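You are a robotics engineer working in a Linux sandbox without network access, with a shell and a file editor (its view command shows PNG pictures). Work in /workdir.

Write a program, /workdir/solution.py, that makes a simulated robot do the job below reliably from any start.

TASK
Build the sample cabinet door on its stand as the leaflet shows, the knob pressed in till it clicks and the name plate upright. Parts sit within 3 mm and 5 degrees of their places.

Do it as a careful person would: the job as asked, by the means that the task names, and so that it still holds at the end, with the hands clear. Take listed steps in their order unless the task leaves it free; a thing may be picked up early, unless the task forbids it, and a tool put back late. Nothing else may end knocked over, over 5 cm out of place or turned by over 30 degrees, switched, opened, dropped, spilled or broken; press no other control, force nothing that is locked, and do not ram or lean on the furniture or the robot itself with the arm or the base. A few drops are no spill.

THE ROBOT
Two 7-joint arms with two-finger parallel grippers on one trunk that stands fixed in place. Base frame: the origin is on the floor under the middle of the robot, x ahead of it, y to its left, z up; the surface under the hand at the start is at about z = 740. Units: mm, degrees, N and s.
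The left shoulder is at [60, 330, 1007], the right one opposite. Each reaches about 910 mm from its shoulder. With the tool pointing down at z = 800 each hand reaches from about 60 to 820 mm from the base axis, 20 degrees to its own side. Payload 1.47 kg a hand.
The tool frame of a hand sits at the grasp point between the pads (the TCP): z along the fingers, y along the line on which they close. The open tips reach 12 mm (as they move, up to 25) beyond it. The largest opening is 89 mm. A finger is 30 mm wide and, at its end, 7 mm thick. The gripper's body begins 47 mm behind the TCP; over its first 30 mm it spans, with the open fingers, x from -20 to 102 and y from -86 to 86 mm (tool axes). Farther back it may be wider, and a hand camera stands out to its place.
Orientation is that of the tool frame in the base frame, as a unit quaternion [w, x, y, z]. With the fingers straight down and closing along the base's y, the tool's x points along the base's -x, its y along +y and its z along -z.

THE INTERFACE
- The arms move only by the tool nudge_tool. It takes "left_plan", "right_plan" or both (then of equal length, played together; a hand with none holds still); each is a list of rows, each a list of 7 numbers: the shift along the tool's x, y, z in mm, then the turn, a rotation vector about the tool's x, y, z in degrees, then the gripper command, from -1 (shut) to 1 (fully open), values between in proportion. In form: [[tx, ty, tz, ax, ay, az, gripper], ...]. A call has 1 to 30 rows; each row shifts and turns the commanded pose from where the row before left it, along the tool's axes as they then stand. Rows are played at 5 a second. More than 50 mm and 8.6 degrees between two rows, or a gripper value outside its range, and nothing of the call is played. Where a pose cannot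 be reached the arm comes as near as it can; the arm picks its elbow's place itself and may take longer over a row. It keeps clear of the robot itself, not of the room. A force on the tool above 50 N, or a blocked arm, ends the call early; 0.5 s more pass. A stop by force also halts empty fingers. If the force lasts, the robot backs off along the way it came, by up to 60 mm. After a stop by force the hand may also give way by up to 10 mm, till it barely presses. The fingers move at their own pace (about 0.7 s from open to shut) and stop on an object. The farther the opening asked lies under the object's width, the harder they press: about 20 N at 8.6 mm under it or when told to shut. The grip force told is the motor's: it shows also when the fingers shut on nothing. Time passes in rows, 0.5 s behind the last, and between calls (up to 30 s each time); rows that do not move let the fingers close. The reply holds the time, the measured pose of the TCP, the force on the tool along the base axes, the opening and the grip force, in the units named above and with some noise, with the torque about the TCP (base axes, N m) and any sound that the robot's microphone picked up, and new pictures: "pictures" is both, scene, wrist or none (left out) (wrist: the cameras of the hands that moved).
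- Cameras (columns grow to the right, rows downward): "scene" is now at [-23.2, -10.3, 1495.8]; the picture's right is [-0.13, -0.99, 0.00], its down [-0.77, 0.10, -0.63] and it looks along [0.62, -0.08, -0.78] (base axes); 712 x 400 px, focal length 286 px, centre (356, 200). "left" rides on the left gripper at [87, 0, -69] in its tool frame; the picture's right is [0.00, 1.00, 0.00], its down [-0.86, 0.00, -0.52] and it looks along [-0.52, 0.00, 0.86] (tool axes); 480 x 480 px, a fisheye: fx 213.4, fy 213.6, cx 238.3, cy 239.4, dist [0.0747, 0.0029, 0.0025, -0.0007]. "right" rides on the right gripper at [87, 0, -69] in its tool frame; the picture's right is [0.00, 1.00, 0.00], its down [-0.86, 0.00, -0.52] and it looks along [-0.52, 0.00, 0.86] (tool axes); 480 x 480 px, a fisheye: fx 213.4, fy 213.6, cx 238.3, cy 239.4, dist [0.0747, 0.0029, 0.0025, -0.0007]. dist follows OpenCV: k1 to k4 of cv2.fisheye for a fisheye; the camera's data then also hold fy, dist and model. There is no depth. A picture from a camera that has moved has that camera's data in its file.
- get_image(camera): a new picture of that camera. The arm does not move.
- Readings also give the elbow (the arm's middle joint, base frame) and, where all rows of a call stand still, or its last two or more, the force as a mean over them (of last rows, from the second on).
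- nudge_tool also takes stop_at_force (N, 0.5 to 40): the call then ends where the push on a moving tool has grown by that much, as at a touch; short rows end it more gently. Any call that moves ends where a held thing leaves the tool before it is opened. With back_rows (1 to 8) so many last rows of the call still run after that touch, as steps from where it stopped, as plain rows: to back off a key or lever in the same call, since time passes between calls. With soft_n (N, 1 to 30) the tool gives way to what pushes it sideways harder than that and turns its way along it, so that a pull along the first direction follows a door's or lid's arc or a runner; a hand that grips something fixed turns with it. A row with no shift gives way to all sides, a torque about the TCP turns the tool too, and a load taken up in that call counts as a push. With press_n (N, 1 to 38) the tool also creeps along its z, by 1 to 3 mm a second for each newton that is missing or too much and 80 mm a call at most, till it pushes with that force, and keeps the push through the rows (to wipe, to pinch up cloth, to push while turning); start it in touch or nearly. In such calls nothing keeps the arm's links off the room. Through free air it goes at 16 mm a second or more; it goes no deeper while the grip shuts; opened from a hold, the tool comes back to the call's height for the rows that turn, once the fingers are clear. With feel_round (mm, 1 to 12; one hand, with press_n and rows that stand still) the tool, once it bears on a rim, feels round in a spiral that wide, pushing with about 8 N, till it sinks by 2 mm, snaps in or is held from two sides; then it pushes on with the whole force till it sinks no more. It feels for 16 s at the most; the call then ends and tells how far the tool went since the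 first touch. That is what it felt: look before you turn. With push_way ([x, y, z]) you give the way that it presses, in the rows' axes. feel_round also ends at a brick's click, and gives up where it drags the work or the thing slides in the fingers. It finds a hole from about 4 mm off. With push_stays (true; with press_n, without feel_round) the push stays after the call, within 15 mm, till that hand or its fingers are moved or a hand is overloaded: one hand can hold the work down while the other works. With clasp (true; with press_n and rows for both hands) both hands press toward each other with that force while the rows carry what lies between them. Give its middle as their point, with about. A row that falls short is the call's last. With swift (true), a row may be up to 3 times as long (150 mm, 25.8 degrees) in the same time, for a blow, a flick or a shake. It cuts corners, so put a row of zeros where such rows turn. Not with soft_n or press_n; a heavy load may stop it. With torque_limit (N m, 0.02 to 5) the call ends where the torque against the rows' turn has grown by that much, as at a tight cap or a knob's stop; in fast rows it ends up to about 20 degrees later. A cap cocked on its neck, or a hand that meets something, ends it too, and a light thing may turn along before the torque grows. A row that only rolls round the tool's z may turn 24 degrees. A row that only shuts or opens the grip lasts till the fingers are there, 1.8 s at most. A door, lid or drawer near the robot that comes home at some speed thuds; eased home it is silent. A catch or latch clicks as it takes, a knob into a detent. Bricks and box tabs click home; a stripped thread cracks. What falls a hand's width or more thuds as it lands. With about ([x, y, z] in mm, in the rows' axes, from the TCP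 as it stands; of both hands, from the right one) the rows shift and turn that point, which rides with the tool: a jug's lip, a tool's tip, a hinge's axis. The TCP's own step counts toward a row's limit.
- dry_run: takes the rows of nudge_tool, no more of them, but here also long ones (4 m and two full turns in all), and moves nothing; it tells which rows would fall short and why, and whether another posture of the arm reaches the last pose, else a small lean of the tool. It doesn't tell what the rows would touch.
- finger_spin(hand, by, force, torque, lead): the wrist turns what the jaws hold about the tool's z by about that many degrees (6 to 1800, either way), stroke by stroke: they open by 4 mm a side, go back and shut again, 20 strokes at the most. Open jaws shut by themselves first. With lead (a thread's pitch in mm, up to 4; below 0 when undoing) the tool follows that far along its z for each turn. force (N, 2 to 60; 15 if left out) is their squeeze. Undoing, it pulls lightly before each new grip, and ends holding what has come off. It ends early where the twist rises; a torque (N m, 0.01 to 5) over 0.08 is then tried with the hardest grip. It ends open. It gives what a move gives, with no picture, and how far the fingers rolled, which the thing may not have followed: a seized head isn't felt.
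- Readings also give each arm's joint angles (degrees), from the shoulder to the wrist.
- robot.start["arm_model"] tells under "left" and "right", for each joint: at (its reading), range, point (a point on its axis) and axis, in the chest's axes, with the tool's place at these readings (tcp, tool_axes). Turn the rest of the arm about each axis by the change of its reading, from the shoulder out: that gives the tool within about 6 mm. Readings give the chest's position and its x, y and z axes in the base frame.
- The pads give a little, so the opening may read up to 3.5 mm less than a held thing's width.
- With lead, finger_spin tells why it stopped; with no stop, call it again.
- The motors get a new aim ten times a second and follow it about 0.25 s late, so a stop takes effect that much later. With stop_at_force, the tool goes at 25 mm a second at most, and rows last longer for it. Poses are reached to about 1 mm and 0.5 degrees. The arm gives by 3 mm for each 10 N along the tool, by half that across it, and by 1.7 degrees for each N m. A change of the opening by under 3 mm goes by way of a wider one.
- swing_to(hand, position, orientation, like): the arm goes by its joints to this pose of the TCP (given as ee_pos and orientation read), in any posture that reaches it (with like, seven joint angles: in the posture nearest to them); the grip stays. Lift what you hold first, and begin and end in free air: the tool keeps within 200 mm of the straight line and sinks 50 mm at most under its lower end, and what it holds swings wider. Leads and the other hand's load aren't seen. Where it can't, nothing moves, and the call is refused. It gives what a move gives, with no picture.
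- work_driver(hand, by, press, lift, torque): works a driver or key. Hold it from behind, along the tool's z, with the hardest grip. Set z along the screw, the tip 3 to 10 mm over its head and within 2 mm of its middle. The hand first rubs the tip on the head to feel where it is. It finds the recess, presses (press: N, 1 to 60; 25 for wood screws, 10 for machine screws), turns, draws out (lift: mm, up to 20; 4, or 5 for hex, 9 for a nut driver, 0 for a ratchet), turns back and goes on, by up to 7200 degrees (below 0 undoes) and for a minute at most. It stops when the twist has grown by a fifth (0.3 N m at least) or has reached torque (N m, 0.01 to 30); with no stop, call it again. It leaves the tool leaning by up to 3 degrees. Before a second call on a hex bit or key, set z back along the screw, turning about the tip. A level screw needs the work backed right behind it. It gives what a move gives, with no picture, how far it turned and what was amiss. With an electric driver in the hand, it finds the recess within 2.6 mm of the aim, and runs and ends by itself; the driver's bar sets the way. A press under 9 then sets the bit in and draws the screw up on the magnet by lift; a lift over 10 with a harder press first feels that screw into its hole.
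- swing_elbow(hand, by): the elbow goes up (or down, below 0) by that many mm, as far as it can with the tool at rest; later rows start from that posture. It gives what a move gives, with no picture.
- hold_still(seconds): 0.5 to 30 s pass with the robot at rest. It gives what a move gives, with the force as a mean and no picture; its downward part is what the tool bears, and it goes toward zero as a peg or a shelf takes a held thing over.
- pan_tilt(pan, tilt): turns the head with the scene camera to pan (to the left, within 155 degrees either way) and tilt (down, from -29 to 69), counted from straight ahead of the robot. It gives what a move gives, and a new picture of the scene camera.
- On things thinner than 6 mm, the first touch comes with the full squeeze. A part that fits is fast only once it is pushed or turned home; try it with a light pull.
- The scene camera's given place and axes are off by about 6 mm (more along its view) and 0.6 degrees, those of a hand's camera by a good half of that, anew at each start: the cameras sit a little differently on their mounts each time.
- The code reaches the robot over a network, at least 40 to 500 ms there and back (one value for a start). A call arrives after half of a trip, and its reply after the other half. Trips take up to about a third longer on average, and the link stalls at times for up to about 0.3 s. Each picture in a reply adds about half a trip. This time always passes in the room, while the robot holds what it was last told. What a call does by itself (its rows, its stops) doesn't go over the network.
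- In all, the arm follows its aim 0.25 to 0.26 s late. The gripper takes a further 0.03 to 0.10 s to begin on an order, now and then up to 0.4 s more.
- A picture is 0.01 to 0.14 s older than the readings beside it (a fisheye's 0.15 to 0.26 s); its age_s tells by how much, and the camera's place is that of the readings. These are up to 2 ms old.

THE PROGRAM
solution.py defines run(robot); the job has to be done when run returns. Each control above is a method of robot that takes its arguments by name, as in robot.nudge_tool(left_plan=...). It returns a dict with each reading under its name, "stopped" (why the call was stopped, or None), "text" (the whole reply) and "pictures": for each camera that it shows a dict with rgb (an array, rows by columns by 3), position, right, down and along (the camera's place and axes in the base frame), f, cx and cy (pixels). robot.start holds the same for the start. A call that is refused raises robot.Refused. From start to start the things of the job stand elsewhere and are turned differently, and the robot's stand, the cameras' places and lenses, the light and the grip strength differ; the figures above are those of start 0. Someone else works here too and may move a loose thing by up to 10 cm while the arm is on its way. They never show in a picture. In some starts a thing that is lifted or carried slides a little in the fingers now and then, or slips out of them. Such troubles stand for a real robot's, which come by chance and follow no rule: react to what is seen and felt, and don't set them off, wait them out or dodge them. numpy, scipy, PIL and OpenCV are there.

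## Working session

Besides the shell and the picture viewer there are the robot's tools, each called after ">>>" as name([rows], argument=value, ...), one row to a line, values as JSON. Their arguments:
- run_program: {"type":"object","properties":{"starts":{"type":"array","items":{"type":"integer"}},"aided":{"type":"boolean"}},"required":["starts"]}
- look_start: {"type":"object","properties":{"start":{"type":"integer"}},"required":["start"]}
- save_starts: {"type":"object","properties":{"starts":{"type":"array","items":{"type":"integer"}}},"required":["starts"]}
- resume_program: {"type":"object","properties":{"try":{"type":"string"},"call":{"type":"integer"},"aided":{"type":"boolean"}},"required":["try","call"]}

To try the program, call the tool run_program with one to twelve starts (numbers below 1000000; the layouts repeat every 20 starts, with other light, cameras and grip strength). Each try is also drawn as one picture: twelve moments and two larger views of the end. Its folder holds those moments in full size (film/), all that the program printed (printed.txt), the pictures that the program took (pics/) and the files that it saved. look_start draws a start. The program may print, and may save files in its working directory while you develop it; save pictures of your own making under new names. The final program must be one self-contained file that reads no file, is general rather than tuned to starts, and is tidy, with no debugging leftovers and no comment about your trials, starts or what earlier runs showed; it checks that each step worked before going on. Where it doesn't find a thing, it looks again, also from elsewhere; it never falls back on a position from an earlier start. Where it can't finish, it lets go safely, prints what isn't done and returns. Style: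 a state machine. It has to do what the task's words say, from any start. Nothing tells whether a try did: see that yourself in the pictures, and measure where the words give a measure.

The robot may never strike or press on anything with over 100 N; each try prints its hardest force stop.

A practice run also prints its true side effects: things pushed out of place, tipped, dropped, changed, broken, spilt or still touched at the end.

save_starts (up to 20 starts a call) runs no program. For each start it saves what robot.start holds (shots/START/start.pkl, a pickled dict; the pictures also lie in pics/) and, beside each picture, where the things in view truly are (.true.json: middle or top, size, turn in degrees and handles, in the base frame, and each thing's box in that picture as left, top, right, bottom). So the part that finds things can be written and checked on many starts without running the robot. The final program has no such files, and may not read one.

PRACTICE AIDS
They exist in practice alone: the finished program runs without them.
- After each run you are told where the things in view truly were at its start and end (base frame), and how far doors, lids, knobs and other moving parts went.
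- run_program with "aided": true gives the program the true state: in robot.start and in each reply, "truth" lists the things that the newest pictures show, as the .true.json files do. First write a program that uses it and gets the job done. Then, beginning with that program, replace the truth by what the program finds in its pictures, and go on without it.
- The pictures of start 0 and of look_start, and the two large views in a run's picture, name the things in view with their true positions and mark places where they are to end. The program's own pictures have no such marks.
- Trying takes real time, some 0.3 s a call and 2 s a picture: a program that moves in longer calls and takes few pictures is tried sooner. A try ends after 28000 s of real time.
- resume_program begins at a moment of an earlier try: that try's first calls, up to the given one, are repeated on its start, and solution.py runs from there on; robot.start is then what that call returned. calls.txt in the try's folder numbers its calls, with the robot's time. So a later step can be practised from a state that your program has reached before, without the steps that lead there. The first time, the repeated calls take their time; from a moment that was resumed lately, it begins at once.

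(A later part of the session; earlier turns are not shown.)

```bash
cd /workdir/dev; cat plan.py
```

```text
# ---------------------------------------------------------------- planning

# The table, the camera's mast and the feet of the two arms.
FIXTURES = solids(np.eye(4), [box(-300, 1200, -1500, 1500, TABLE - 100, TABLE), box(-300, 0, -80, 80, TABLE, 1600),
                              centred(130, 130, TABLE, 1000, 60, 330), centred(130, 130, TABLE, 1000, 60, -330)])[0]
# The space that things may fill before the bench has been seen.
UNSEEN = box(150, 1100, -900, 900, TABLE, TABLE + 250)
# The layer over the table in which the flat samples lie that are no part of the kit.
LITTER = solids(np.eye(4), box(0, 1200, -1500, 1500, TABLE, TABLE + 13.5))[0]
BACK_OFF, LIFT, HOVER = 60.0, 45.0, 25.0
APART = 140.0  # how far the hands keep from the part before and after a hand-over
STRIDE = vec(45, 45, 45, 45, 45, 45, 100)  # the most that each joint turns in one swing

# A way to hold a part: the tool's pose in the part's frame, the width between the pads and how far that may be off.
Grasp = namedtuple('Grasp', 'hand G width play cost')
# A pick: its cost, the opening with which the hand comes in, and its stretch.
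Pick = namedtuple('Pick', 'cost opening stretch')
# A stretch of straight moves: its cost, the posture to begin it in, and the tool's pose there.
Stretch = namedtuple('Stretch', 'cost q T')
# A pose for a part, with its way in, travel and slide as in a Step.
Goal = namedtuple('Goal', 'T way travel slide cost')
# How a held part gets to a goal, and how far short of it the hand lets go.
Delivery = namedtuple('Delivery', 'cost goal short stretch')
# All that one hand does with a part; relay is the other hand's plan if it takes the part over.
Plan = namedtuple('Plan', 'cost grasp pick delivery relay', defaults=[None])
# A drag along the table: the hand, its stretch, the tool's pose on the part, and the shift from there.
Drag = namedtuple('Drag', 'cost hand stretch T shift')


def slack(width):
    """The opening with which the hand lets go of a thing of this width."""
    return min(WIDEST, width + 14)


def grasps(shape):
    """Each hand on each handle, coming from every side, either way round. A stile should not be seen end-on."""
    for handle in shape.handles:
        first = -X if handle.axis[2] else -Z
        for angle in range(0, 360, 5 if shape is PLATE else 15):
            z = rot(handle.axis, angle) @ first
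            tcp = handle.point + z * (handle.beyond - tip_reach(handle.width))
            for side, hand in product((1, -1), HANDS):
                G = tool_pose(tcp, z, side * np.cross(handle.axis, z))
                end_on = shape in (PLAIN, DRILLED) and norm(apply(G, CAMERA)[:2]) < 30
                yield Grasp(hand, G, handle.width, 3, handle.cost + 5 * end_on)


def pinches(body):
    """Rough grasps across the whole outline of a body as it lies, for one whose handles are hemmed in."""
    P = apply(body.T, body.shape.points)
    for yaw, lean, aside in product(heading(body.T) + np.arange(0, 360, 10), range(-40, 41, 10), range(-15, 16, 3)):
        height = P[:, 2].min() + 2 + 15 * abs(np.sin(np.radians(lean)))
        tips = downward(vec(*body.middle[:2], height) + rot(Z, yaw) @ X * aside, yaw, lean)
        x, y, z = apply(inv(tips), P).T
        width, covered = np.ptp(y), y[(np.abs(x) < 13) & (z < -1.5)]
        if len(covered) and width < min(np.ptp(covered) + 2, WIDEST - 8):
            G = inv(body.T) @ tips @ pose((0, y.min() + width / 2, -tip_reach(width)))
            yield from (Grasp(hand, G, width, 0.65 * width, abs(aside) / 5) for hand in HANDS)


def ways_out(body, walls):
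    """The best straight slides that give a body more room between these walls, as gain and shift."""
    found = []
    for way in spins(Z, np.arange(0, 360, 3)) @ X:
        room = clearance(solids(sweep(body.T, 240 * way), body.shape.boxes), walls, 50.0)
        lengths = np.linspace(0, 240, len(room))
        gain = (room - room[0] - lengths / 12) * (np.minimum.accumulate(room) > min(room[0], 0) - 4)
        if gain.max() > 4:
            found.append((gain.max() + room[:gain.argmax()].min(), way * lengths[gain.argmax()]))
    return sorted(found, key=lambda slide: -slide[0])[:12]


def grasp_cost(grasp, barred):
    """A grasp is the less welcome, the more of its like have failed."""
    gaps = [(b.hand, *gap(grasp.G, b.G)) for b in barred]
    return grasp.cost + sum(4 * (hand == grasp.hand and angle < 20) + 3 * (mm < 5) for hand, mm, angle in gaps)


def joint_distance(a, b):
    return np.abs((a - b) * vec(1, 1, 1, 1, 0.6, 0.6, 0.4)).sum(-1)


def lean_cost(T):
    """Fingers that point down are liked best."""
    lean = np.degrees(np.arccos(np.clip(-T[2, 2], -1, 1)))
    return lean / 40 + (lean / 50) ** 2 if lean < 105 else np.inf


class Planner:
    """Finds grasps, postures and routes that keep hands, arms and loads clear of the things on the bench."""

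    def __init__(self, chains, bench):
        self.chains, self.bench = chains, bench
        self.unknown = [UNSEEN]
        self.wary = False  # whether the fingers have met something near the part
        self.unreached = []  # the arms' postures to which no route was found
        self.random = np.random.default_rng(0)

    def obstacles(self, *without):
        """The fixtures, the space not known to be free, and all that no hand holds."""
        things = [b.solids({}) for b in self.bench.known(*without) if not b.hand]
        return np.vstack([FIXTURES, solids(np.eye(4), self.unknown)[0], *things])

    def stretch(self, hand, poses, obstacles, near):
        """The best posture at the first pose, not far from near, from which the arm can pass through them all."""
        chain, later = self.chains[hand], None
        for T in poses[::-1]:
            Q, cost = chain.postures(T)
            if later is not None and len(Q):
                allowed = 25 + gap(T, later[2])[0] / 5
                change = np.abs(Q[:, None] - later[0]).max(2)
                cost = cost + np.where(change < allowed, later[1] + change / 40, np.inf).min(1)
            Q, cost = Q[np.isfinite(cost)], cost[np.isfinite(cost)]
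            if not len(Q):
                return None
            room = clearance(chain.forward(Q)[1][:, 2:], obstacles)
            if room.max() < 6:
                return None
            later = Q[room >= 6], (cost + (40 - room) / 20)[room >= 6], T
        Q, cost, _ = later
        cost = cost / len(poses) + (joint_distance(Q, near) / 250) ** 2 + 15 * (np.abs(Q[:, 0] - near[0]) > 220)
        cost += sum(8 * (np.abs(Q - q)[:, :6].max(1) < 30) for arm, q in self.unreached if arm == hand)
        return Stretch(cost.min(), Q[cost.argmin()], poses[0])

    def pick(self, body, grasp):
        """The way in to this grasp and up with the body, if there is one."""
        T = body.T @ grasp.G
        if not np.isfinite(lean_cost(T)):
            return None
        everything = self.obstacles()
        way_in, way_up = sweep(T, -BACK_OFF * T[:3, 2]), sweep(T, LIFT * Z)
        shut = clearance(solids(way_up, hand_boxes(grasp.width)), self.obstacles(body)).min()
        if shut < 1.5:
            return None
        options, low = [], clearance(solids(T, finger_boxes(grasp.width)), LITTER)[0] < 0
        for spare, extra in ((26, 0), (16, 0.1), (8, 0.5))[2 if self.wary else int(low):]:
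            opening = min(WIDEST, grasp.width + spare)
            room = min(shut, clearance(solids(way_in, hand_boxes(opening)), everything).min())
            if room >= 1.5:
                cost = max(0, 10 - room) / 4 + 3 * max(0, 3 - room) + extra + 6 * (low and self.wary)
                options.append((cost, opening))
            if room >= min(shut, 9):
                break
        easy = self.chains[grasp.hand].easy
        found = options and self.stretch(grasp.hand, [way_in[-1], T, way_up[-1]], everything, easy)
        if not found:
            return None
        cramped = 20 - clearance(solids(way_in, WRIST), everything[1:], 20.0).min()
        return Pick(found.cost + min(options)[0] + cramped / 6, min(options)[1], found)

    def place(self, body, grasp, near, goal):
        """The delivery of a body, held so, to a goal."""
        T = goal.T @ grasp.G
        if not np.isfinite(lean_cost(T)):
            return None
        obstacles, boxes = self.obstacles(body), hand_boxes(slack(grasp.width))
        way_in = sweep(T, -(goal.travel + HOVER) * goal.way, 4.0)[::-1]
        free = np.minimum.accumulate(clearance(solids(way_in, boxes), obstacles)) >= 3
        if not free[0]:
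            return None
        end = way_in[free][-1]
        short = gap(end, T)[0]
        if short > goal.slide + 0.01:
            return None
        way_out = sweep(end, -(BACK_OFF + max(0, goal.travel - short - 60)) * T[:3, 2])
        room = clearance(solids(np.vstack([way_in[free], way_out]), boxes), obstacles).min()
        found = room >= 2.5 and self.stretch(grasp.hand, [way_in[0], end, way_out[-1]], obstacles, near)
        if not found:
            return None
        cost = goal.cost + found.cost + lean_cost(T) + (max(0, 10 - room) / 4 if not short else short / 30 + 2)
        mouth = apply(end @ inv(grasp.G), body.shape.middle) - goal.travel * goal.way
        seen = unhidden(apply(end, CAMERA), mouth[None], obstacles)[0] and in_picture(inv(grasp.G)[:3, 3])
        return Delivery(cost + 6 * (goal.travel and not seen), goal, short, found)

    def direct(self, body, goals, barred=(), patience=60, rough=False):
        """The best plan in which one grasp takes a body to one of the goals, or None."""
        options = []
        for grasp in pinches(body) if rough else grasps(body.shape):
            cost = grasp_cost(grasp, barred) + lean_cost(body.T @ grasp.G)
            if np.isfinite(cost):
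                options += [(cost + goal.cost + lean_cost(goal.T @ grasp.G), cost, grasp, goal) for goal in goals]
        best, picks = None, {}
        for least, cost, grasp, goal in sorted(options, key=lambda o: o[0]):
            if least + 1.0 >= (best.cost if best else np.inf) or patience <= 0:
                break
            if id(grasp) not in picks:
                picks[id(grasp)] = self.pick(body, grasp)
            pick = picks[id(grasp)]
            delivery = pick and self.place(body, grasp, pick.stretch.q, goal)
            if delivery:
                patience -= 1
                if not best or cost + pick.cost + delivery.cost < best.cost:
                    best = Plan(cost + pick.cost + delivery.cost, grasp, pick, delivery)
        return best

    def lay_goals(self, body, spots, lays=None):
        """Goals for a body on the roomiest of these spots of the table: a list for each way to set it down."""
        shape, others, lays = body.shape, self.obstacles(body)[1:], lays or body.shape.lays
        dots = solids(np.array([pose((*spot, TABLE + 20)) for spot in spots]), centred(1, 1, 0, 1))
        rooms = clearance(dots, others, 130.0)
        goals = [[] for _ in lays]
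        for k in np.argsort(-rooms, kind='stable')[:3]:
            for R, some in zip(lays, goals):
                for yaw in range(0, 360, 45):
                    T = flat_pose(*spots[k], 0, yaw) @ shape.resting(R)
                    if clearance(solids(T, shape.boxes), others)[0] > 25:
                        some += [Goal(T @ turn, -Z, 0, 15, (130 - rooms[k]) / 50) for turn in shape.turns]
        return goals

    def by_table(self, body, goals, spots, barred):
        """The best plan that lays a body down so that a second grasp can take it to the goals."""
        start, stops = body.T, []
        for some in filter(None, self.lay_goals(body, spots)):
            body.T = some[0].T
            onward = self.direct(body, goals, patience=5)
            body.T = start
            if onward or (body.shape is KNOB and abs(some[0].T[2, :3] @ start[2, :3]) < 0.9):
                stops += [goal._replace(cost=goal.cost + (onward.cost if onward else 30)) for goal in some]
        return self.direct(body, stops, barred)

    def by_pinch(self, body, spots, barred):
        """The best plan that takes a body, roughly held and lying as it does, out to a roomier place."""
        return self.direct(body, self.lay_goals(body, spots, [body.T[:3, :3]])[0], barred, rough=True)

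    def by_drag(self, body):
        """The best drag, with shut fingers pressed on its middle, that takes a body to a roomier place, or None."""
        others, found = self.obstacles(body), []
        tops = others[:, 0, 2] + (np.abs(others[:, 1:4, 2]) * others[:, 4]).sum(1)
        walls = others[tops > body.middle[2] + 1]
        for (gain, d), yaw, lean in product(ways_out(body, walls), range(0, 360, 45), (0, -20, 20)):
            T = downward(body.middle, heading(body.T) + yaw, lean) @ pose((-15 * np.sign(lean), 0, -tip_reach(0)))
            out = -BACK_OFF * T[:3, 2]
            passed = np.vstack([sweep(T, out), sweep(T, d), sweep(shifted(T, d), out)])
            room = clearance(solids(passed, hand_boxes(0)), walls, 10.0).min()
            for hand in HANDS if room >= 1.5 else ():
                stretch = self.stretch(hand, [shifted(T, out), T, shifted(T, d)], others, self.chains[hand].easy)
                if stretch:
                    found.append(Drag(stretch.cost + lean_cost(T) - (gain + room) / 4, hand, stretch, T, d))
        return min(found, key=lambda drag: drag.cost, default=None)

    def by_hand(self, body, goals, barred):
        """The best plan in which one hand picks a body up and holds it out, and the other takes it on to the goals."""
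        givers, takers, found = [], [], []
        for grasp in grasps(body.shape):
            pick = lean_cost(body.T @ grasp.G) < 2.2 and self.pick(body, grasp)
            givers += [(grasp_cost(grasp, barred) + pick.cost, grasp, pick)] if pick else []
            for goal in (g for g in goals if lean_cost(g.T @ grasp.G) < 1.5):
                delivery = self.place(body, grasp, self.chains[grasp.hand].easy, goal)
                takers += [(grasp_cost(grasp, barred) + delivery.cost, grasp, delivery)] if delivery else []
        pairs = [(a[0] + b[0], *a[1:], *b[1:]) for a, b in product(givers, takers) if a[1].hand != b[1].hand]
        for cost, first, pick, second, delivery in sorted(pairs, key=lambda pair: pair[0]):
            room = min(clearance(solids(sweep(a.G, -APART * a.G[:3, 2], 15), hand_boxes(slack(a.width))),
                                 solids(b.G, hand_boxes(b.width))[0]).min()
                       for a, b in ((first, second), (second, first)))
            meeting = room > 4 and self.meeting(body, first, second)
            if meeting:
                extra, goal, holding, coming = meeting
                cost += 3 + extra + max(0, 16 - room) / 3
                relay = Plan(cost, second, Pick(0, slack(second.width), coming), delivery)
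                found.append(Plan(cost, first, pick, Delivery(0, goal, 0, holding), relay))
            if len(found) == 10:
                break
        return min(found, key=lambda plan: plan.cost, default=None)

    def meeting(self, body, first, second):
        """The best pose in the air for a body held with both these grasps, as cost, goal and both hands' stretches."""
        giver, taker = self.chains[first.hand], self.chains[second.hand]
        toward = (first.G[:3, 2] - second.G[:3, 2]) * giver.side
        frame = tool_pose(np.zeros(3), -Y, X) @ inv(tool_pose(body.shape.middle, toward, first.G[:3, 1]))
        obstacles, found = self.obstacles(body), []
        for point, yaw, roll in product(((360, 0, 950), (420, 0, 1120)), (0, -30, 30), range(0, 360, 30)):
            M = pose(point, rot(Z, yaw) @ rot(Y, roll)) @ frame
            ways = [sweep(T, -APART * T[:3, 2], 80) for T in (M @ first.G, M @ second.G)]
            hands = [solids(way, hand_boxes(WIDEST)) for way in ways]
            if max(way[0][2, 2] for way in ways) > 0.3 or clearance(np.vstack(hands), obstacles).min() < 25:
                continue
            holding = self.stretch(first.hand, ways[0], np.vstack([obstacles, *hands[1]]), giver.easy)
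            arm = holding and np.vstack([obstacles, *hands[0], grown(giver.forward(holding.q)[1][0], 30)])
            coming = holding and self.stretch(second.hand, ways[1][::-1], arm, taker.easy)
            if coming:
                found.append((holding.cost + coming.cost, Goal(M, -Z, 0, 0, 0), holding, coming))
        return min(found, key=lambda meeting: meeting[0], default=None)

    def route(self, hand, start, end, boxes, load, obstacles):
        """Postures that lead from start to end by straight joint moves, or None."""
        chain = self.chains[hand]

        def room(Q):
            tools, links = chain.forward(Q)
            parts = [links[:, 2:], solids(tools, boxes)] + ([solids(tools @ load.T, load.shape.boxes)] if load else [])
            return clearance(np.hstack(parts), obstacles, 25.0), tools[:, :3, 3]

        ends, places = room([start, end])

        def free(Q):
            have, at = room(Q)
            need = np.minimum(ends - 1, 0.7 * ends) + 0.08 * norm(at[:, None] - places)
            return have >= np.minimum(need.min(1), 22)

        nodes, barred, passed = [start, end], set(), set()
        for noise in (0, 0, 0, 12, 25, 40):
            Q = np.array(nodes)
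            length = joint_distance(Q[:, None], Q) + 25
            for i, j in barred:
                length[i, j] = length[j, i] = 0
            for _ in range(150):
                before = dijkstra(length, indices=1, return_predecessors=True)[1]
                if before[0] < 0:
                    break
                path = [0]
                while path[-1] != 1:
                    path.append(before[path[-1]])
                for i, j in set(zip(path, path[1:])) - passed:
                    if not free(np.linspace(Q[i], Q[j], int(np.abs(Q[i] - Q[j]).max() / 1.5) + 3)).all():
                        barred.add((i, j))
                        length[i, j] = length[j, i] = 0
                        break
                    passed.add((i, j))
                else:
                    return Q[path]
            more = self.waypoints(chain, start, end, noise)
            nodes += list(more[free(more)])
        self.unreached.append((hand, end))
        return None

    def waypoints(self, chain, start, end, noise):
        """Random postures above and beside the straight way from start to end."""
        found = []
        for t in np.clip(self.random.uniform(-0.4, 1.4, 24), 0, 1):
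            q = start + t * (end - start)
            offset = self.random.normal(0, 70, 3) * self.random.uniform(0, 2) + Z * self.random.uniform(0, 200)
            Q, cost = chain.postures(shifted(chain.forward(q)[0][0], offset))
            if len(Q):
                q = Q[(np.abs(Q - q).max(1) + 3 * cost).argmin()]
            found.append(q + self.random.normal(0, 1, 7) * noise)
        return np.clip(found, chain.limits[:, 0] + 6, chain.limits[:, 1] - 6)
```

```bash
cd /workdir/dev; cat find.py
```

```text
# ---------------------------------------------------------------- finding things

BINS = 12


def open_sight(view, bodies):
    """A mask of the pixels that show neither the robot nor these bodies."""
    h, w = view.image.shape[:2]
    mask = view.inside(np.dstack(np.meshgrid(np.arange(w), np.arange(h))).astype(float)).astype(np.uint8)
    lattice = np.array(np.meshgrid(*[np.linspace(-1, 1, 5)] * 3)).reshape(3, -1).T
    for s in np.vstack([grown(view.blocks, 2.0)] + [b.solids(view.tools) for b in bodies]):
        C = apply(inv(view.T), s[0] + (lattice * s[4]) @ s[1:4])
        C = C[C[:, 2] > 0.2 * norm(C)]
        if len(C) > 2:
            cv2.fillConvexPoly(mask, cv2.convexHull(view.pixel(C).round().astype(np.int32)), 0)
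    return mask


def tone(picture):
    r, g, b = np.moveaxis(np.log(picture + 6), -1, 0)
    return np.stack([(r + g + b) / 3, r - b, g - (r + b) / 2], -1)


def tone_match(tones, middle, spread):
    return 1 / (1 + (np.maximum(np.abs(tones - middle) / spread - 0.7, 0) ** 2).sum(-1)) ** 2


def table_tone(view):
    """The table's colour in this picture: that of the bluer half of what shows of its middle."""
    P = np.dstack(np.meshgrid(np.arange(220, 740, 8.0), np.arange(-550, 350, 8.0), TABLE)).reshape(-1, 3)
    P = P[view.visible(P)]
    if len(P) < 50:
        return vec(4.5, -0.5, 0.0)
    tones = tone(view.sample(view.project(P)[None])[0])
    return np.median(tones[tones[:, 1] < np.percentile(tones[:, 1], 10) + 0.2], axis=0)


def template(shape, rest, spacing):
    """What shows of a resting shape from above: points on its edges, their ways, points on its faces, their tones."""
    def along(length, fewest, most):
        n = int(np.clip(length / spacing, fewest, most))
        return (np.arange(n) + 0.5) / n

    edges, faces = [], []
    for a, b in apply(rest, shape.lines):
        if abs(unit(b - a)[2]) < 0.93:
            edges += [np.r_[a + t * (b - a), unit(b - a)] for t in along(norm(b - a), 2, 10)]
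    for (low, high), colour in zip(shape.boxes, shape.tones):
        for k in np.nonzero(np.abs(rest[2, :3]) > 0.25)[0]:
            shares = [0.1 + 0.8 * along(size, 1, 5) for size in high - low]
            shares[k] = [float(rest[2, k] > 0)]
            grid = np.reshape(np.meshgrid(*shares), (3, -1)).T
            faces += [np.r_[apply(rest, low + t * (high - low)), colour] for t in grid]
    blocks = grown(solids(rest, shape.boxes)[0], 0.4)
    edges, faces = (rows[unhidden(Z * 1e5, rows[:, :3] + Z * 2, blocks)] for rows in map(np.array, (edges, faces)))
    return edges[:, :3], edges[:, 3:], faces[:, :3], faces[:, 3].astype(int)


class TopView:
    """Pictures laid onto level planes over a patch of the table, to search them for shapes.

    With doubt, places that show in few pictures or only from afar count for less.
    """

    def __init__(self, views, x, y, cell, hidden=(), blur=0, doubt=0.0):
        self.views, self.cell, self.blur, self.doubt = views, cell, blur, doubt
        self.xs, self.ys = np.arange(*x, cell), np.arange(*y, cell)
        self.masks = [open_sight(v, hidden) for v in views]
        self.tables = [table_tone(v).astype(np.float32) for v in views]
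        self.layers = {}

    def layer(self, z):
        """At height z: how plainly an edge runs through each place (by direction, then in any), and each tone fits."""
        if z in self.layers:
            return self.layers[z]
        P = np.dstack(np.meshgrid(self.xs, self.ys, z, indexing='ij'))
        count = np.full(P.shape[:2], 0.02, np.float32)
        total = count * np.float32([0.35] * (BINS + 1) + [0.5] * len(TONES))[:, None, None]
        for view, mask, table in zip(self.views, self.masks, self.tables):
            C = apply(inv(view.T), P)
            uv = cv2.resize(view.pixel(C).astype(np.float32), None, fx=2, fy=2)
            shown = cv2.erode(view.sample(uv, mask), np.ones((7, 7), np.uint8))[::2, ::2] * (C[..., 2] > 0)
            weight = (shown * 500.0 * max(view.T[2, 3] - z, 0) / (C * C).sum(2)).astype(np.float32)
            picture = tone(cv2.resize(view.sample(uv), P.shape[1::-1], interpolation=cv2.INTER_AREA)) - table
            gx, gy = (cv2.Sobel(picture[..., :2], -1, *order) / 4 for order in ((0, 1), (1, 0)))
            xx, yy, xy = (gx * gx).sum(2), (gy * gy).sum(2), (gx * gy).sum(2)
            strength = np.clip((np.sqrt(xx + yy) - 0.06) / 0.2, 0, 1)
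            for k, a in enumerate(np.arange(BINS + 1, dtype=np.float32) * 2 * np.pi / BINS):
                match = (np.cos(a) * (yy - xx) - np.sin(a) * 2 * xy) / (xx + yy + 1e-6)
                edge = strength * np.clip((match - 0.55) / 0.3, 0, 1) if k < BINS else strength * 0.7
                total[k] += cv2.dilate(edge, np.ones((2 * self.blur + 1,) * 2, np.uint8)) * weight
            for k, (middle, spread) in enumerate(TONES):
                total[BINS + 1 + k] += weight * tone_match(picture, middle, spread)
            count += weight
        self.layers[z] = total / (count + self.doubt * len(self.views))
        return self.layers[z]

    def mean(self, P, channels, i, j):
        """The mean of the layers' channels under the points P, moved to each of the places i, j."""
        total = 0
        for (x, y, z), k in zip(P, channels):
            rows = np.clip(i + round(x / self.cell), 0, len(self.xs) - 1)
            columns = np.clip(j + round(y / self.cell), 0, len(self.ys) - 1)
            total = total + self.layer(4 * round(z / 4))[k].take(rows * len(self.ys) + columns)
        return total / len(P)

    def search(self, shape, rest, yaws, n=3):
        """The n best places of a shape that rests so, turned by one of these angles, as (score, pose)."""
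        edges, ways, faces, tones = template(shape, rest, 2.5 * self.cell)
        best, turn = np.zeros((2, len(self.xs), len(self.ys)))
        i, j = np.indices(best.shape).reshape(2, -1)
        near = np.argsort(norm(faces[:, :2]))[:5]
        likely = self.mean(faces[near], BINS + 1 + tones[near], i, j).reshape(best.shape)
        keep = np.argsort(-ndimage.maximum_filter(likely, 3).ravel())[:20000]
        i, j = i[keep], j[keep]
        for yaw in yaws:
            R = rot(Z, yaw)
            bins = np.round((np.arctan2(ways[:, 1], ways[:, 0]) + np.radians(yaw)) / np.pi * BINS).astype(int) % BINS
            score = self.mean(edges @ R.T, np.where(np.abs(ways[:, 2]) > 0.4, BINS, bins), i, j)
            score *= 0.25 + 0.75 * self.mean(faces @ R.T, BINS + 1 + tones, i, j)
            better = score > best[i, j]
            best[i[better], j[better]], turn[i[better], j[better]] = score[better], yaw
        smooth = best + 0.1 * cv2.blur(best, (5, 5))
        i, j = np.nonzero(smooth == ndimage.maximum_filter(smooth, 7))
        return [(best[i[k], j[k]], flat_pose(self.xs[i[k]], self.ys[j[k]], 0, turn[i[k], j[k]]) @ rest)
                for k in np.argsort(-smooth[i, j])[:n]]


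def surroundings(body, views, others):
    """The top view of the patch within which someone may have moved a body."""
    radius = body.shape.radius
    return TopView(views, *(body.middle[:2, None] + vec(-1, 1) * (115 + radius)), min(2.5, radius / 15), others)


def bare_spots(views):
    """The places before the robot round which the pictures show nothing but table, nearest the middle first."""
    top = TopView(views, (180, 560), (-520, 380), 5)
    bare = np.pad(top.layer(TABLE)[BINS + 1 + BARE] > 0.6, 1)
    room = ndimage.distance_transform_edt(bare)[1:-1, 1:-1] * top.cell
    spots = [vec(top.xs[i], top.ys[j]) for i, j in np.argwhere(room > 60) if i % 8 == j % 8 == 0]
    return sorted(spots, key=lambda spot: norm(spot - (380, 0)))


def locate(shape, top, others, rests, yaws=(0, 360), mounts=()):
    """The body of this shape that best explains the pictures of a top view, or None. These mounts may yet be off."""
    steps = int((yaws[1] - yaws[0]) / min(15, np.degrees(1.5 * top.cell / shape.radius))) + 2
    hits = [hit for rest in rests for hit in top.search(shape, rest, np.linspace(*yaws, steps))]
    hits.sort(key=lambda hit: -hit[0])
    best, most, given = None, 0.0, np.array(mounts)
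    for score, T in hits[:8]:
        if score < max(0.3, 0.6 * hits[0][0]):
            break
        for turn in (0, 180) if yaws[1] - yaws[0] > 180 else (0,):
            body = Body(shape, pivot(apply(T, shape.middle), Z, turn) @ T)
            fit([(body, top.views, table_moves(body))], others, (7, 4, 2), mounts)
            for mount, before in zip(mounts, given):
                mount[:] = before
            crowded = any(clearance(body.solids({})[None], b.solids(top.views[0].tools))[0] < -6 for b in others)
            if body.evidence * score > most and not crowded:
                best, most = body, body.evidence * score
    return best


def filled_with(colour, views, P, others):
    """For each of these points, how well all pictures agree that something of this colour is there."""
    total, count = 0.0, 0.7
    for view in views:
        shown = view.visible(P, others)
        match = tone_match(tone(view.image) - table_tone(view), *(TONES[colour] * [[1], [1.4]]))
        telling = np.maximum(open_sight(view, [b for b in others if b.shape.tones[0] == colour]), 1 - match)
        match, telling = np.moveaxis(view.sample(view.project(P), np.dstack([match, telling])), -1, 0)
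        total, count = total + shown * telling * match, count + shown * telling
    return (total / count) ** 2


def blobs(size, colour, views, near, others, random):
    """The poses, best first, at which a block of this size covers a lump of this colour and stands out from the air."""
    cell, low = 5.0, vec(near[0] - 250, near[1] - 250, TABLE)
    P = low + cell * np.moveaxis(np.indices((100, 100, 56)), 0, -1)
    volume = filled_with(colour, views, P, others)
    lattice = np.array(list(product(*[(np.arange(n) + 0.5) / n - 0.5 for n in np.ceil(size / 22).astype(int)])))
    inner = lattice * size
    outer = np.vstack([inner[np.abs(inner[:, k] - end) < 1] + (np.sign(way) * (size[k] / 2 + 12) - end) * axis
                       for k, axis in enumerate(np.eye(3)) for way, end in ((-1, inner[0, k]), (1, inner[-1, k]))])
    weights = np.r_[np.full(len(inner), 1 / len(inner)), np.full(len(outer), -0.7 / len(outer))]

    def worth(middles, turns):
        places = (middles[:, None] + np.vstack([inner, outer]) @ back(turns.as_matrix()) - low) / cell
        return ndimage.map_coordinates(volume, places.T, order=1).T @ weights

    odds = volume.ravel() ** 3 + 1e-9
    middles, turns = random.choice(P.reshape(-1, 3), 40000, p=odds / odds.sum()), Rotation.random(40000, random)
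    best = np.argsort(-worth(middles, turns))[:300]
    middles, turns = middles[best], turns[best]
    scores, across = worth(middles, turns), np.hypot(np.roll(size, 1), np.roll(size, 2))
    for spread in np.linspace(1, 0.15, 150):
        moved = middles + turns.apply(random.normal(0, spread, (300, 3)) * (4 + size / 12))
        spun = turns * Rotation.from_rotvec(random.normal(0, spread, (300, 3)) * 12 / across)
        new = worth(moved, spun)
        better = new > scores
        middles[better], turns[better], scores[better] = moved[better], spun[better], new[better]
    found = []
    for k in np.argsort(-scores):
        if all(norm(middles[k] - T[:3, 3]) > 25 for _, T in found):
            found.append((scores[k], pose(middles[k], turns[k].as_matrix())))
    return found


def levelled(body, ground):
    """A body, set level and flush if it all but lies so on one of these solids."""
    up = body.T[:3, np.abs(body.T[2, :3]).argmax()]
    T = pivot(body.middle, np.cross(up, Z), np.degrees(up[2])) @ body.T
    foot = vec(*body.middle[:2], apply(T, body.shape.corners)[:, 2].min())
    for s in ground if abs(up[2]) > 0.997 else ():
        x, y, z = np.abs(s[1:4] @ (foot - s[0])) - s[4]
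        if max(x, y) < 0 and abs(z) < 3:
            body.T = shifted(T, -z * Z)
    return body


def locate_leaning(shape, views, near, others):
    """The best body of this shape near a point, in any pose: it may have fallen and lean on others."""
    size, random = np.ptp(shape.boxes[0], axis=0), np.random.default_rng(len(views))
    axes, length = np.eye(3)[np.argsort(-size)], size.max()
    frame = pose(R=axes * np.linalg.det(axes)) @ pose(-shape.boxes[0].mean(0))
    hits = blobs(axes @ size, shape.tones[0], views, near, others, random)[:4]
    log('   blobs', [(round(w, 2), T[:3, 3].round(), T[:3, 0].round(2)) for w, T in hits])
    ground = np.vstack([FIXTURES] + [b.solids(views[0].tools) for b in others])
    flips = [pose(R=rot(axis, 180)) for axis in (0 * X, X, Y, Z)]

    def trial(share, T):
        body = Body(shape, T @ frame)
        fit([(body, views, moves(body.T, (6, 6, 6), (6, 6, 6), body.middle))], others, (7, 4, 2))
        return share * body.evidence / (1 + (clearance(body.solids({})[None], ground)[0] / 12) ** 2), share, body

    pool = [trial(share, T @ pose(R=rot(X, roll))) for share, T in hits for roll in range(0, 360, 45)]
    for k in range(100):
        pool.sort(key=lambda entry: -entry[0])
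        spread = random.normal(0, 1 - k / 130, (2, 3))
        change = pose(spread[0] * (length / 12, 3, 3), rot(spread[1] * (20, 3, 2))) @ flips[k % 4]
        _, share, body = pool[random.integers(5 - k // 20)]
        pool.append(trial(share, body.T @ inv(frame) @ change))
    log('   pool', [round(w[0]) for w in pool[:6]])
    return levelled(max(pool, key=lambda entry: entry[0])[2], ground)


def rightly_turned(body, views, others):
    """Of the poses in which a body's main block looks the same, the one in which its marks show dark."""
    def worth(T):
        P, total = apply(T, body.shape.marks), 0
        for view in views:
            uv = view.project(P)
            shown = view.visible(P, [body, *others]).all(1) * np.clip(norm(uv[:, 1] - uv[:, 2]) / 8, 0, 1) ** 2
            level = np.log(view.sample(uv).mean(-1) + 6)
            total += shown @ (np.clip(level[:, 1:].min(1) - level[:, 0], 0, 0.2) - 0.06)
        return total

    poses = [body.T @ pivot(body.shape.boxes[0].mean(0), axis, 180) for axis in (0 * X, X, Y, Z)]
    log('   marks', vec(*map(worth, poses)) * 10)
    return max(poses, key=lambda T: worth(T) + 0.1 * (T is poses[0]))


class Bench(dict):
    """The things on the bench by name, and what the pictures tell of their places."""

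    def __init__(self):
        super().__init__({name: Body(shape) for name, shape in KIT.items()})
        for name, (holder, place) in PACKED.items():
            self[name].base, self[name].seat = self[holder], pose(place)

    def known(self, *without):
        return [b for b in self.values() if b.T is not None and b not in without]

    def family(self, body):
        """The base that a body sits in, or the body itself, and then all that sits in that."""
        root = body.base or body
        return [root] + [b for b in self.values() if b.base is root]

    def whole(self, body):
        """A body's family as one new body."""
        root, *riders = self.family(body)
        shape = root.shape
        for rider in riders:
            shape = shape.joined(rider.shape, rider.seat)
        return Body(shape, root.T)

    def put(self, body, T):
        """Sets the pose of a body's family; None forgets it."""
        root, *riders = self.family(body)
        root.T = T
        for rider in riders:
            rider.T = None if T is None else T @ rider.seat

    def find(self, body, views, anyhow=False, mounts=(), fell=None):
        """Searches for a body's family: near its place if it has one, else round the point where it fell or all over.

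        anyhow: also in unlikely rests. True if it was found.
        """
        whole, others = self.whole(body), self.known(*self.family(body))
        shape = whole.shape
        cell, blur = (4, 1) if shape.radius > 100 else (2.5, 0)
        if whole.T is not None:
            top = surroundings(whole, views, others)
        elif fell is not None:
            top = TopView(views, *(fell[:2, None] + vec(-300, 300)), cell, others, blur, 0.015)
        elif shape is LEAFLET:
            top = TopView(views[:1], (550, 1080), (-520, 350), 6, others, blur=1)
        else:
            top = TopView(views, (150, 900), (-720, 480), cell, others, blur, 0.03)
        height = 0 if whole.T is None else apply(whole.T, shape.corners)[:, 2].min() - TABLE
        rests = [shape.resting(R) for R in shape.rests[:None if anyhow else shape.usual]]
        rests = [shifted(rest, height * Z) for rest in rests] if height > 8 else rests
        found = locate(shape, top, others, rests, (-130, -50) if shape is LEAFLET else (0, 360), mounts)
        if anyhow and whole.T is None and body.shape.handles:
            rival = locate_leaning(shape, views, (top.xs.mean(), top.ys.mean()), others)
            log('  leaning', found and (found.support, found.evidence), rival and (rival.support, rival.evidence))
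            found = rival if not found or rival.evidence > 1.2 * found.evidence + 3 else found
        self.last = found  #dev
        if found and found.support > 0.42:
            self.put(body, rightly_turned(found, views, others) if len(shape.marks) else found.T)
            return True
        return False

    def follow(self, body, views):
        """Brings the place of a body's family up to date, also if it was moved. False if it is not to be seen."""
        whole, others = self.whole(body), self.known(*self.family(body))
        rest = shifted(whole.T, -whole.middle * (1, 1, 0))
        rival = locate(whole.shape, surroundings(whole, views, others), others, [rest], (-50, 50))
        fit([(whole, views, table_moves(whole, 3, 2))], others)
        if rival and rival.support > 0.5 and rival.evidence > 1.15 * whole.evidence + 2:
            whole = rival
        if whole.support > 0.33:
            self.put(body, whole.T)
        self.last = whole  #dev
        return whole.support > 0.33

    def in_hand(self, part, anchor, views, width):
        """Fits a held part from where it was known to lie. True if it has plainly slid or swivelled since."""
        others, down = self.known(part), -views[0].tools[part.hand][2, :3]
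        pads = pose((0, 0, tip_reach(width) - 10), rot(Y, np.degrees(np.arctan2(down[0], down[2]))))
        stay = Body(part.shape, anchor, part.hand)
        fit([(stay, views, moves(inv(pads) @ anchor, (0.8, 0.4, 0.8), (0.5, 0.6, 0.5), np.zeros(3)))], others, (3, 2))
        best, most = stay, 1.04 * stay.found + 1
        for slide in (2, 7, 13, 19, 25, 31):
            for turn in (0, -5, 5, -11, 11, -18, 18):
                start = pose(slide * Z, rot(Y, turn)) @ inv(pads) @ anchor
                trial = Body(part.shape, pads @ start, part.hand)
                fit([(trial, views, moves(start, (1.2, 0.4, 2.5), (0.5, 3, 0.5), np.zeros(3)))], others, (6, 3, 2))
                distance, angle = gap(inv(anchor) @ pads, inv(trial.T) @ pads)
                worth = trial.found * min(1, stay.seen / max(trial.seen, 1)) - 0.3 * (distance + angle)
                if worth > most:
                    best, most = trial, worth
        D = inv(pads) @ best.T @ inv(anchor) @ pads  #dev
        log('  held', D[:3, 3], rotvec(D[:3, :3]), best.support, stay.found, best.found, 'SLID' * (best is not stay))
        part.T = best.T
        return best is not stay

    def in_fingers(self, part, anchor, view):
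        """The same for a small part. The picture tells its place across the line of sight; a slide goes downward."""
        sight, trials = tool_pose(part.middle, part.middle - CAMERA, X), []
        for aside in (0, -4, 4):
            trial = Body(part.shape, shifted(part.T, aside * sight[:3, 0]), part.hand)
            fit([(trial, [view], moves(inv(sight) @ part.T, (2, 0.3, 0), (0, 0, 0)))], self.known(part), (7, 4, 3))
            trials.append((trial.found - 1.2 * gap(trial.T, part.T)[0], trial))
        best = max(trials, key=lambda t: t[0])[1]
        log('  held', (best.T - part.T)[:3, 3], best.support, [round(t.found) for _, t in trials])
        if best.support < 0.45 or best.found < 15:
            return False
        down = unit(-view.tools[part.hand][2, :3] * (1, 0, 1))
        aside, share = (best.T - anchor)[:3, 3] @ sight[:3, 0], down @ sight[:3, 0]
        slid = abs(share) > 0.45 and aside * np.sign(share) > 2.2
        part.T = shifted(anchor, down * aside / share) if slid else best.T
        log('  sag', aside, share, 'SLID' * int(slid))
        return slid

    def sits(self, part, base, seat, views):
        """Whether the pictures show a part in this seat of a base. If so, it joins that family."""
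        whole, trial, middle = self.whole(base), Body(part.shape, base.T @ seat), pose(part.shape.middle)
        jobs = [(whole, views, table_moves(whole, 2, 1)),
                (trial, views, moves(trial.T, (2, 2, 2), (1, 1, 1), trial.middle))]
        fit(jobs, self.known(part, *self.family(base)), (4, 3, 2))
        distance, angle = gap(whole.T @ seat @ middle, trial.T @ middle)
        log('   sits', distance, angle, trial.support, trial.seen)
        if trial.support > 0.45 and distance < 4.5 and angle < 5:
            part.T, part.base, part.seat = base.T @ seat, base, seat
        return part.base is base

    def calibrate(self, views, mounts):
        """Fits the cameras' mounts and the things' places to all these pictures at once."""
        roots = [b for b in self.known(self['leaflet'], self['knob']) if not b.base and not b.hand]
        wholes = [self.whole(b) for b in roots]
        others = self.known(*[member for b in roots for member in self.family(b)])
        fit([(w, views, table_moves(w)) for w in wholes], others, (8, 5, 3, 2), mounts)
        for root, whole in zip(roots, wholes):
            self.put(root, whole.T)
```

```bash
cd /workdir/dev; cat rig.py aid.py; cat t47.py; cat st.sh lc.sh
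```

```text
# ---------------------------------------------------------------- the robot

class Trouble(Exception):
    """A step did not go as planned."""


class Refusal(Trouble):
    """The robot did not take an order."""


class Rig:
    """The robot's controls, its latest readings, and how its cameras sit on their mounts."""

    def __init__(self, robot):
        self.robot, self.now = robot, robot.start
        chest = pose(self.now['chest position'], np.array(self.now['chest axes']).T)
        self.chains = {h: Chain(self.now['arm_model'][h], chest) for h in HANDS}
        self.orders = {h: 1.0 for h in HANDS}
        self.loads = {}  # for each hand that holds something, the opening under which it has lost it
        self.sounds = ''
        self.aims = {h: self.tool(h) for h in HANDS}
        self.mounts = {name: np.zeros(6) for name in (*HANDS, 'scene')}

    def call(self, control, **arguments):
        try:
            self.now = getattr(self.robot, control)(**arguments)
        except self.robot.Refused as refusal:
            raise Refusal(f'{control} was refused: {refusal}')
        self.sounds += str(self.now.get('heard') or '')
        for hand, least in list(self.loads.items()):
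            if self.opening(hand) < least:
                del self.loads[hand]
                self.aims[hand] = self.tool(hand)
                raise Trouble(f'the {hand} hand lost its load')
        return self.now

    def clicked(self):
        return 'snap' in self.sounds or 'click' in self.sounds

    def tool(self, hand):
        w, x, y, z = self.now[f'{hand}_orientation']
        return pose(self.now[f'{hand}_ee_pos'], Rotation.from_quat([x, y, z, w]).as_matrix())

    def joints(self, hand):
        return vec(*self.now[f'{hand}_joint angles'])

    def opening(self, hand):
        return float(np.clip(self.now[f'{hand}_opening'], 0, WIDEST))

    def touching(self, hand):
        """Whether an empty hand at rest bears on something."""
        return norm(vec(*self.call('hold_still', seconds=0.5)[f'{hand}_mean force'])) > 2.5

    def arm(self, hand):
        """The solids of one arm and its hand as they stand."""
        links = self.chains[hand].forward(self.joints(hand))[1][0]
        return np.vstack([solids(self.tool(hand), hand_boxes(self.opening(hand)))[0], links])

    def play(self, hand, steps, **options):
        rows = [[*map(float, step), self.orders[hand]] for step in steps]
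        return self.call('nudge_tool', **{f'{hand}_plan': rows}, **options)

    def line(self, hand, T, step=20.0, **options):
        """Moves the tool straight from its last aim to T. False if a force stopped it."""
        start = self.aims[hand]
        distance, angle = gap(start, T)
        n = int(max(distance / step, angle / 6)) + 1
        way = [blend(start, T, t) for t in np.linspace(0, 1, n + 1)]
        steps = [np.r_[D[:3, 3], rotvec(D[:3, :3])] for D in (inv(a) @ b for a, b in zip(way, way[1:]))]
        stopped = any(self.play(hand, steps[k:k + 30], **options)['stopped'] for k in range(0, n, 30))
        self.aims[hand] = self.tool(hand) if stopped else T
        return not stopped

    def shift(self, hand, d, step=20.0, **options):
        return self.line(hand, shifted(self.aims[hand], d), step, **options)

    def settle(self, hand, T, within=0.5):
        """Moves to T through free air, and corrects the aim till the tool reads as there."""
        self.line(hand, T)
        for _ in range(3):
            distance, angle = gap(self.tool(hand), T)
            if distance < within and angle < 0.25:
                break
            self.aims[hand] = blend(T, self.tool(hand), 0.8)
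            self.line(hand, T)

    def swing(self, hand, T, q, halvings=2):
        """Goes by the joints to T in the posture q; where that is refused, in shorter swings or else straight."""
        x, y, z, w = Rotation.from_matrix(T[:3, :3]).as_quat()
        try:
            self.call('swing_to', hand=hand, position=T[:3, 3].tolist(), orientation=[w, x, y, z], like=q.tolist())
            free, self.aims[hand] = not self.now['stopped'], T
        except Refusal:
            log('  REFUSED', self.joints(hand), q, self.joints('left'), self.joints('right'), halvings, traceback.format_exc().splitlines()[-1])
            if halvings:
                middle = (self.joints(hand) + q) / 2
                self.swing(hand, self.chains[hand].forward(middle)[0][0], middle, halvings - 1)
                return self.swing(hand, T, q, halvings - 1)
            free = self.line(hand, T)
        if not free or max(gap(self.tool(hand), T)) > 10:
            log('  SHORT', *gap(self.tool(hand), T), self.joints(hand), q, T[:3, 3], self.now['text'][:500])
            self.aims[hand] = self.tool(hand)
            raise Trouble(f'the {hand} arm was stopped on its way')

    def grip(self, hand, opening):
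        self.loads.pop(hand, None)
        self.orders[hand] = float(np.clip(2 * opening / WIDEST - 1, -1, 1))
        self.play(hand, [np.zeros(6)])

    def press(self, hand, way, force, rows=5, across=np.zeros(3), **options):
        """Creeps along way till the tool pushes with this force, and keeps that up during a shift across."""
        R = self.tool(hand)[:3, :3].T
        steps = [np.r_[R @ across / rows, 0, 0, 0]] * rows
        self.play(hand, steps, press_n=force, push_way=(R @ way).tolist(), **options)
        self.aims[hand] = self.tool(hand)

    def look(self, camera):
        self.call('hold_still', seconds=0.5)
        return self.view(camera, self.robot.get_image(camera=camera)['pictures'][camera])

    def view(self, camera, data):
        blocks = [solids(self.tool(h), finger_boxes(self.opening(h)))[0] if h == camera else self.arm(h) for h in HANDS]
        return View(data, self.mounts[camera], {h: self.tool(h) for h in HANDS}, np.vstack(blocks))




import pickle, traceback
np.set_printoptions(precision=2, suppress=True, linewidth=200)
def yaw_of(T):
    return np.degrees(np.arctan2(T[1, 0], T[0, 0]))


SHOTS = []; LOG = open('log.txt', 'w'); _print = print
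def log(*a):
    _print(*[np.round(x, 1 if isinstance(x, np.ndarray) else 2) if isinstance(x, (np.ndarray, float)) else x for x in a], file=LOG, flush=True)
def print(*a):
    log('PRINT', *a); _print(*a)
_call = Rig.call; _view = Rig.view; N = [0]
def call(self, control, **kw):
    try: return _call(self, control, **kw)
    finally:
        r = self.now
        ex = {k: v for k, v in r.items() if not k.startswith(('left_', 'right_', 'chest', 'head', 'stopped in')) and k not in ('text', 'time', 'truth', 'pictures') and v and 'allow' not in k and 'so far' not in k}
        if 'as much as was asked' in str(ex.get('stopped')): del ex['stopped']
        if ex: log('   !', control, r['time'], {k[-30:]: (v[-110:] if isinstance(v, str) else v) for k, v in ex.items()})
def look(self, camera):
    self.call('hold_still', seconds=0.5)
    g = self.robot.get_image(camera=camera); self.truth = g.get('truth')
    return self.view(camera, g['pictures'][camera])
def view(self, camera, data):
    v = _view(self, camera, data); tr = getattr(self, 'truth', None) or self.now.get('truth') or []; self.truth = None
    if isinstance(tr, dict): tr = tr['things']
    B = BUILDER[0].bench; names = {id(b): k for k, b in B.items()}
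    SHOTS.append(dict(tag='/'.join(f.name for f in traceback.extract_stack()[-5:-1] if f.name not in ('look', 'run')), name=camera, data={**data, 'rgb': cv2.imencode('.jpg', data['rgb'], [cv2.IMWRITE_JPEG_QUALITY, 97, cv2.IMWRITE_JPEG_SAMPLING_FACTOR, cv2.IMWRITE_JPEG_SAMPLING_FACTOR_444])[1]}, tools=v.tools, blocks=v.blocks, truth=tr, time=self.now['time'],
                      joints={h: self.joints(h) for h in HANDS}, opening={h: self.opening(h) for h in HANDS}, model=self.robot.start.get('arm_model'),
                      mount=v.mount.copy(), bodies={k: (b.T, b.hand, b.base and names[id(b.base)], b.seat) for k, b in B.items()}))
    log('     #%d' % (len(SHOTS) - 1), camera, self.now['time'])
    return v
Rig.call, Rig.look, Rig.view = call, look, view
def rel(self, tag):
    D = inv(self.stand.T) @ self.rig.tool(self.hand) @ self.part.T @ inv(self.seat)
    log('  ', tag, apply(D, self.seat[:3, 3]) - self.seat[:3, 3], self.rig.now[self.hand + '_contact_force'])
BUILDER = []
def run(robot):
    b = Builder(robot); BUILDER.append(b)
    try: experiment(b) if 'experiment' in globals() else b.run()
    finally: pickle.dump(SHOTS, open('shots.pkl', 'wb'))
from t42 import *
T=downward((0,0,0),0,20)@pose((15,0,-tip_reach(0))); print([apply(T,vec(x,0,tip_reach(0))) for x in (-15,15)])
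for run,k,name in (('46.40',121,'name plate'),('46.50',95,'name plate'),('46.50',120,'name plate'),('46.46',112,'name plate')):
    B,P,spots,V=late(run,k); b=B[name]; G=goals(B,name); levelled(b,P.obstacles(b)); out=[run,str(b.middle.round())]
    for n in range(2):
        t=time.time(); q=P.by_hand(b,G,[]); out.append('hand %s'%(q and desc(b,q)))
        if q: break
        q=P.by_pinch(b,spots,[]); out.append('pinch %s'%(q and desc(b,q)))
        p=P.by_drag(b); out.append('drag %s %.0fs'%(p and (p.hand,p.shift.round(),round(p.T[2,2],2)),time.time()-t))
        if not p: break
        b.T=shifted(b.T,p.shift)
    print(' | '.join(out),flush=True)
for d in /workdir/runs/$1_*; do echo -n "$(basename $d): "; awk '/^==/{if(p)printf "%s:%d%s ",p,n,s; p=$2; n=0; s=""} /aligned/{n++} /SLID/{s=s"s"} /PRINT/&&!/built/{s=s"!"} END{printf "%s:%d%s\n",p,n,s}' $d/log.txt; done
# lc.sh RUNDIR from to [max]: very compact log, one line per plan
sh /workdir/dev/lf.sh $1 "$2" "$3" 60000 | sed 's/ sag [^|]*|//g; s/ held [^|]*|//g; s/ seen [^|]*|//g; s/ grip [^|]*| grip/ grip/g; s/\(#[#0-9-]*\)|\(#[#0-9-]*|\)\{1,\}/\1..|/g; s/ fence [^|]*|/|/g; s/|==/\n==/g' | head -c ${4:-3000}
```

```bash
cd /workdir/dev; cat t42.py; cat t48.py; cat ed.py; cat vision.py | sed -n 1,80p
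```

```text
from t21 import *
def late(run,k=-1):
    B0,P,spots=real(run); V,m=load(run); settled(V,m)
    B=V[k].bench(); P.bench=B
    return B,P,spots,V
def goals(B,name):
    S=B['stand'].T; st=next(s for s in STEPS if s.part==name)
    return [Goal(S@st.seat@u,S[:3,:3]@st.way,st.travel,st.slide,0) for u in B[name].shape.turns]
if __name__=='__main__':
    B,P,spots,V=late('43.121',66); b=B['upper rail']; print(b.middle,b.T[:3,:3]); t=time.time()
    p=P.by_push(b); print(p and (p.cost,p.hand,p.way,p.length,p.T),time.time()-t)
    if p:
        b.T=shifted(b.T,p.way*p.length); G=goals(B,'upper rail')
        for f in (lambda:P.direct(b,G),lambda:P.by_table(b,G,spots,[]),lambda:P.by_hand(b,G,[])):
            t=time.time(); q=f(); print(q and desc(b,q),time.time()-t)
    for k in ():
        B,P,spots,V=late('43.128',k); b=B['name plate']; print(b.middle,b.T[:3,:3]); G=goals(B,'name plate')
        for f in (lambda:P.direct(b,G),lambda:P.by_table(b,G,spots,[]),lambda:P.by_hand(b,G,[])):
            t=time.time(); q=f(); print(q and desc(b,q),time.time()-t)
from t42 import *
ims=[]
for run in ('46.40','46.42','46.43','46.46','46.48','46.49','46.50','47.2','47.11','43.128'):
    V,m=load(run); settled(V,m); best={}
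    for k,v in enumerate(V[:-1]):
        b=v.bench()['name plate']
        if b.T is None or b.hand or (b.base and run!='43.128') or v.name=='scene': continue
        e=apply(inv(b.T),v.T[:3,3])-vec(0,0,35); q=abs(e[1])/norm(e)**2
        if v.visible(apply(b.T,vec(0,np.sign(e[1])*2.5,40)[None]))[0] and q>best.get(np.sign(e[1]),(0,))[0]: best[np.sign(e[1])]=(q,k,b.T)
    for s,(q,k,T) in best.items():
        im=rect(V[k],apply(T,vec(0,2*s,25)),-s*T[:3,0],-T[:3,2],80,60,4,1.0); cv2.putText(im,'%s %d'%(run,s),(4,230),0,0.5,(255,0,0)); ims.append(im)
save('/workdir/v.png',grid(ims,4))
V,m=load('47.2'); settled(V,m); B,P,spots,V=late('47.2',len(V)-1); b=B['name plate']; print(b.middle,b.base,b.T[2,:3]); print(P.by_drag(b))
def sub(f,a,b):
    s=open(f).read(); assert s.count(a)==1,(f,a,s.count(a)); open(f,'w').write(s.replace(a,b))
# ---------------------------------------------------------------- pictures and edge fitting

def grown(blocks, by):
    return blocks + vec(0, 0, 0, 0, by)[:, None]


class View:
    """One picture, its lens, where camera and hands were, and the robot's solids that stood in its way."""

    def __init__(self, data, mount, tools, blocks):
        self.mount, self.tools, self.blocks = mount, tools, blocks
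        self.image = data['rgb'].astype(np.float32)
        self.light = 255 * (self.image / 255) ** 2.2
        self.given = pose(data['position'], np.column_stack([data['right'], data['down'], data['along']]))
        self.focal = vec(data['f'], data.get('fy', data['f']))
        self.centre = vec(data['cx'], data['cy'])
        self.dist = data.get('dist')

    @property
    def T(self):
        return self.given @ pose(self.mount[:3], rot(self.mount[3:]))

    def pixel(self, C):
        """Pixels of points given in the camera's frame."""
        if self.dist is None:
            return self.centre + self.focal * C[..., :2] / np.maximum(C[..., 2:], 1.0)
        r = np.hypot(C[..., 0], C[..., 1]) + 1e-9
        a = np.arctan2(r, C[..., 2])
        k, s = self.dist, a * a
        scale = a * (1 + s * (k[0] + s * (k[1] + s * (k[2] + s * k[3])))) / r
        return self.centre + self.focal * C[..., :2] * scale[..., None]

    def project(self, P):
        return self.pixel(apply(inv(self.T), P))

    def inside(self, uv):
        """Which pixels show the room; a hand camera has a round picture with the palm at its foot."""
        h, w = self.image.shape[:2]
        ok = (uv > 3).all(-1) & (uv[..., 0] < w - 4) & (uv[..., 1] < h - 4)
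        if self.dist is not None:
            ok &= (norm(uv - self.centre) < 258) & (uv[..., 1] < 362)
        return ok

    def sample(self, uv, image=None):
        image = self.image if image is None else image
        grid = uv.reshape(-1, uv.shape[-2], 2).astype(np.float32)
        out = cv2.remap(image, grid, None, cv2.INTER_LINEAR, borderMode=cv2.BORDER_REPLICATE)
        return out.reshape(uv.shape[:-1] + image.shape[2:])

    def visible(self, P, bodies=()):
        """Which points are in the picture and hidden neither by these bodies nor by the robot."""
        blocks = [grown(self.blocks, 1.5)] + [grown(b.solids(self.tools), -0.15) for b in bodies]
        ok = self.inside(self.project(P))
        ok[ok] = unhidden(self.T[:3, 3], P[ok], np.vstack(blocks))
        return ok

    def on_outline(self, P, ways, body):
        """Which points of a body's edges have the background on one side of them."""
        eye, blocks = self.T[:3, 3], body.solids(self.tools)
        aside = 1.3 * unit(np.cross(P - eye, ways))
        return unhidden(eye, 2 * (P + aside) - eye, blocks) | unhidden(eye, 2 * (P - aside) - eye, blocks)


class Track:
    """The edges found in one view near those of one body."""

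    KEPT = 3

    def __init__(self, view, body, others, reach):
        self.view, self.body = view, body
        shape, T = body.shape, body.placed(view.tools)
        P = apply(T, shape.points)
        uv = view.project(P)
        way = view.project(P + shape.ways @ T[:3, :3].T) - uv
        size = norm(way)
        ok = view.visible(P, [body] + [b for b in others if b is not body]) & (size > 0.12)
        dark = shape.tones[0] == BLACK
        if dark:
            ok &= view.on_outline(P, shape.ways @ T[:3, :3].T, body)
        self.points, uv, way = shape.points[ok], uv[ok], unit(way[ok])
```

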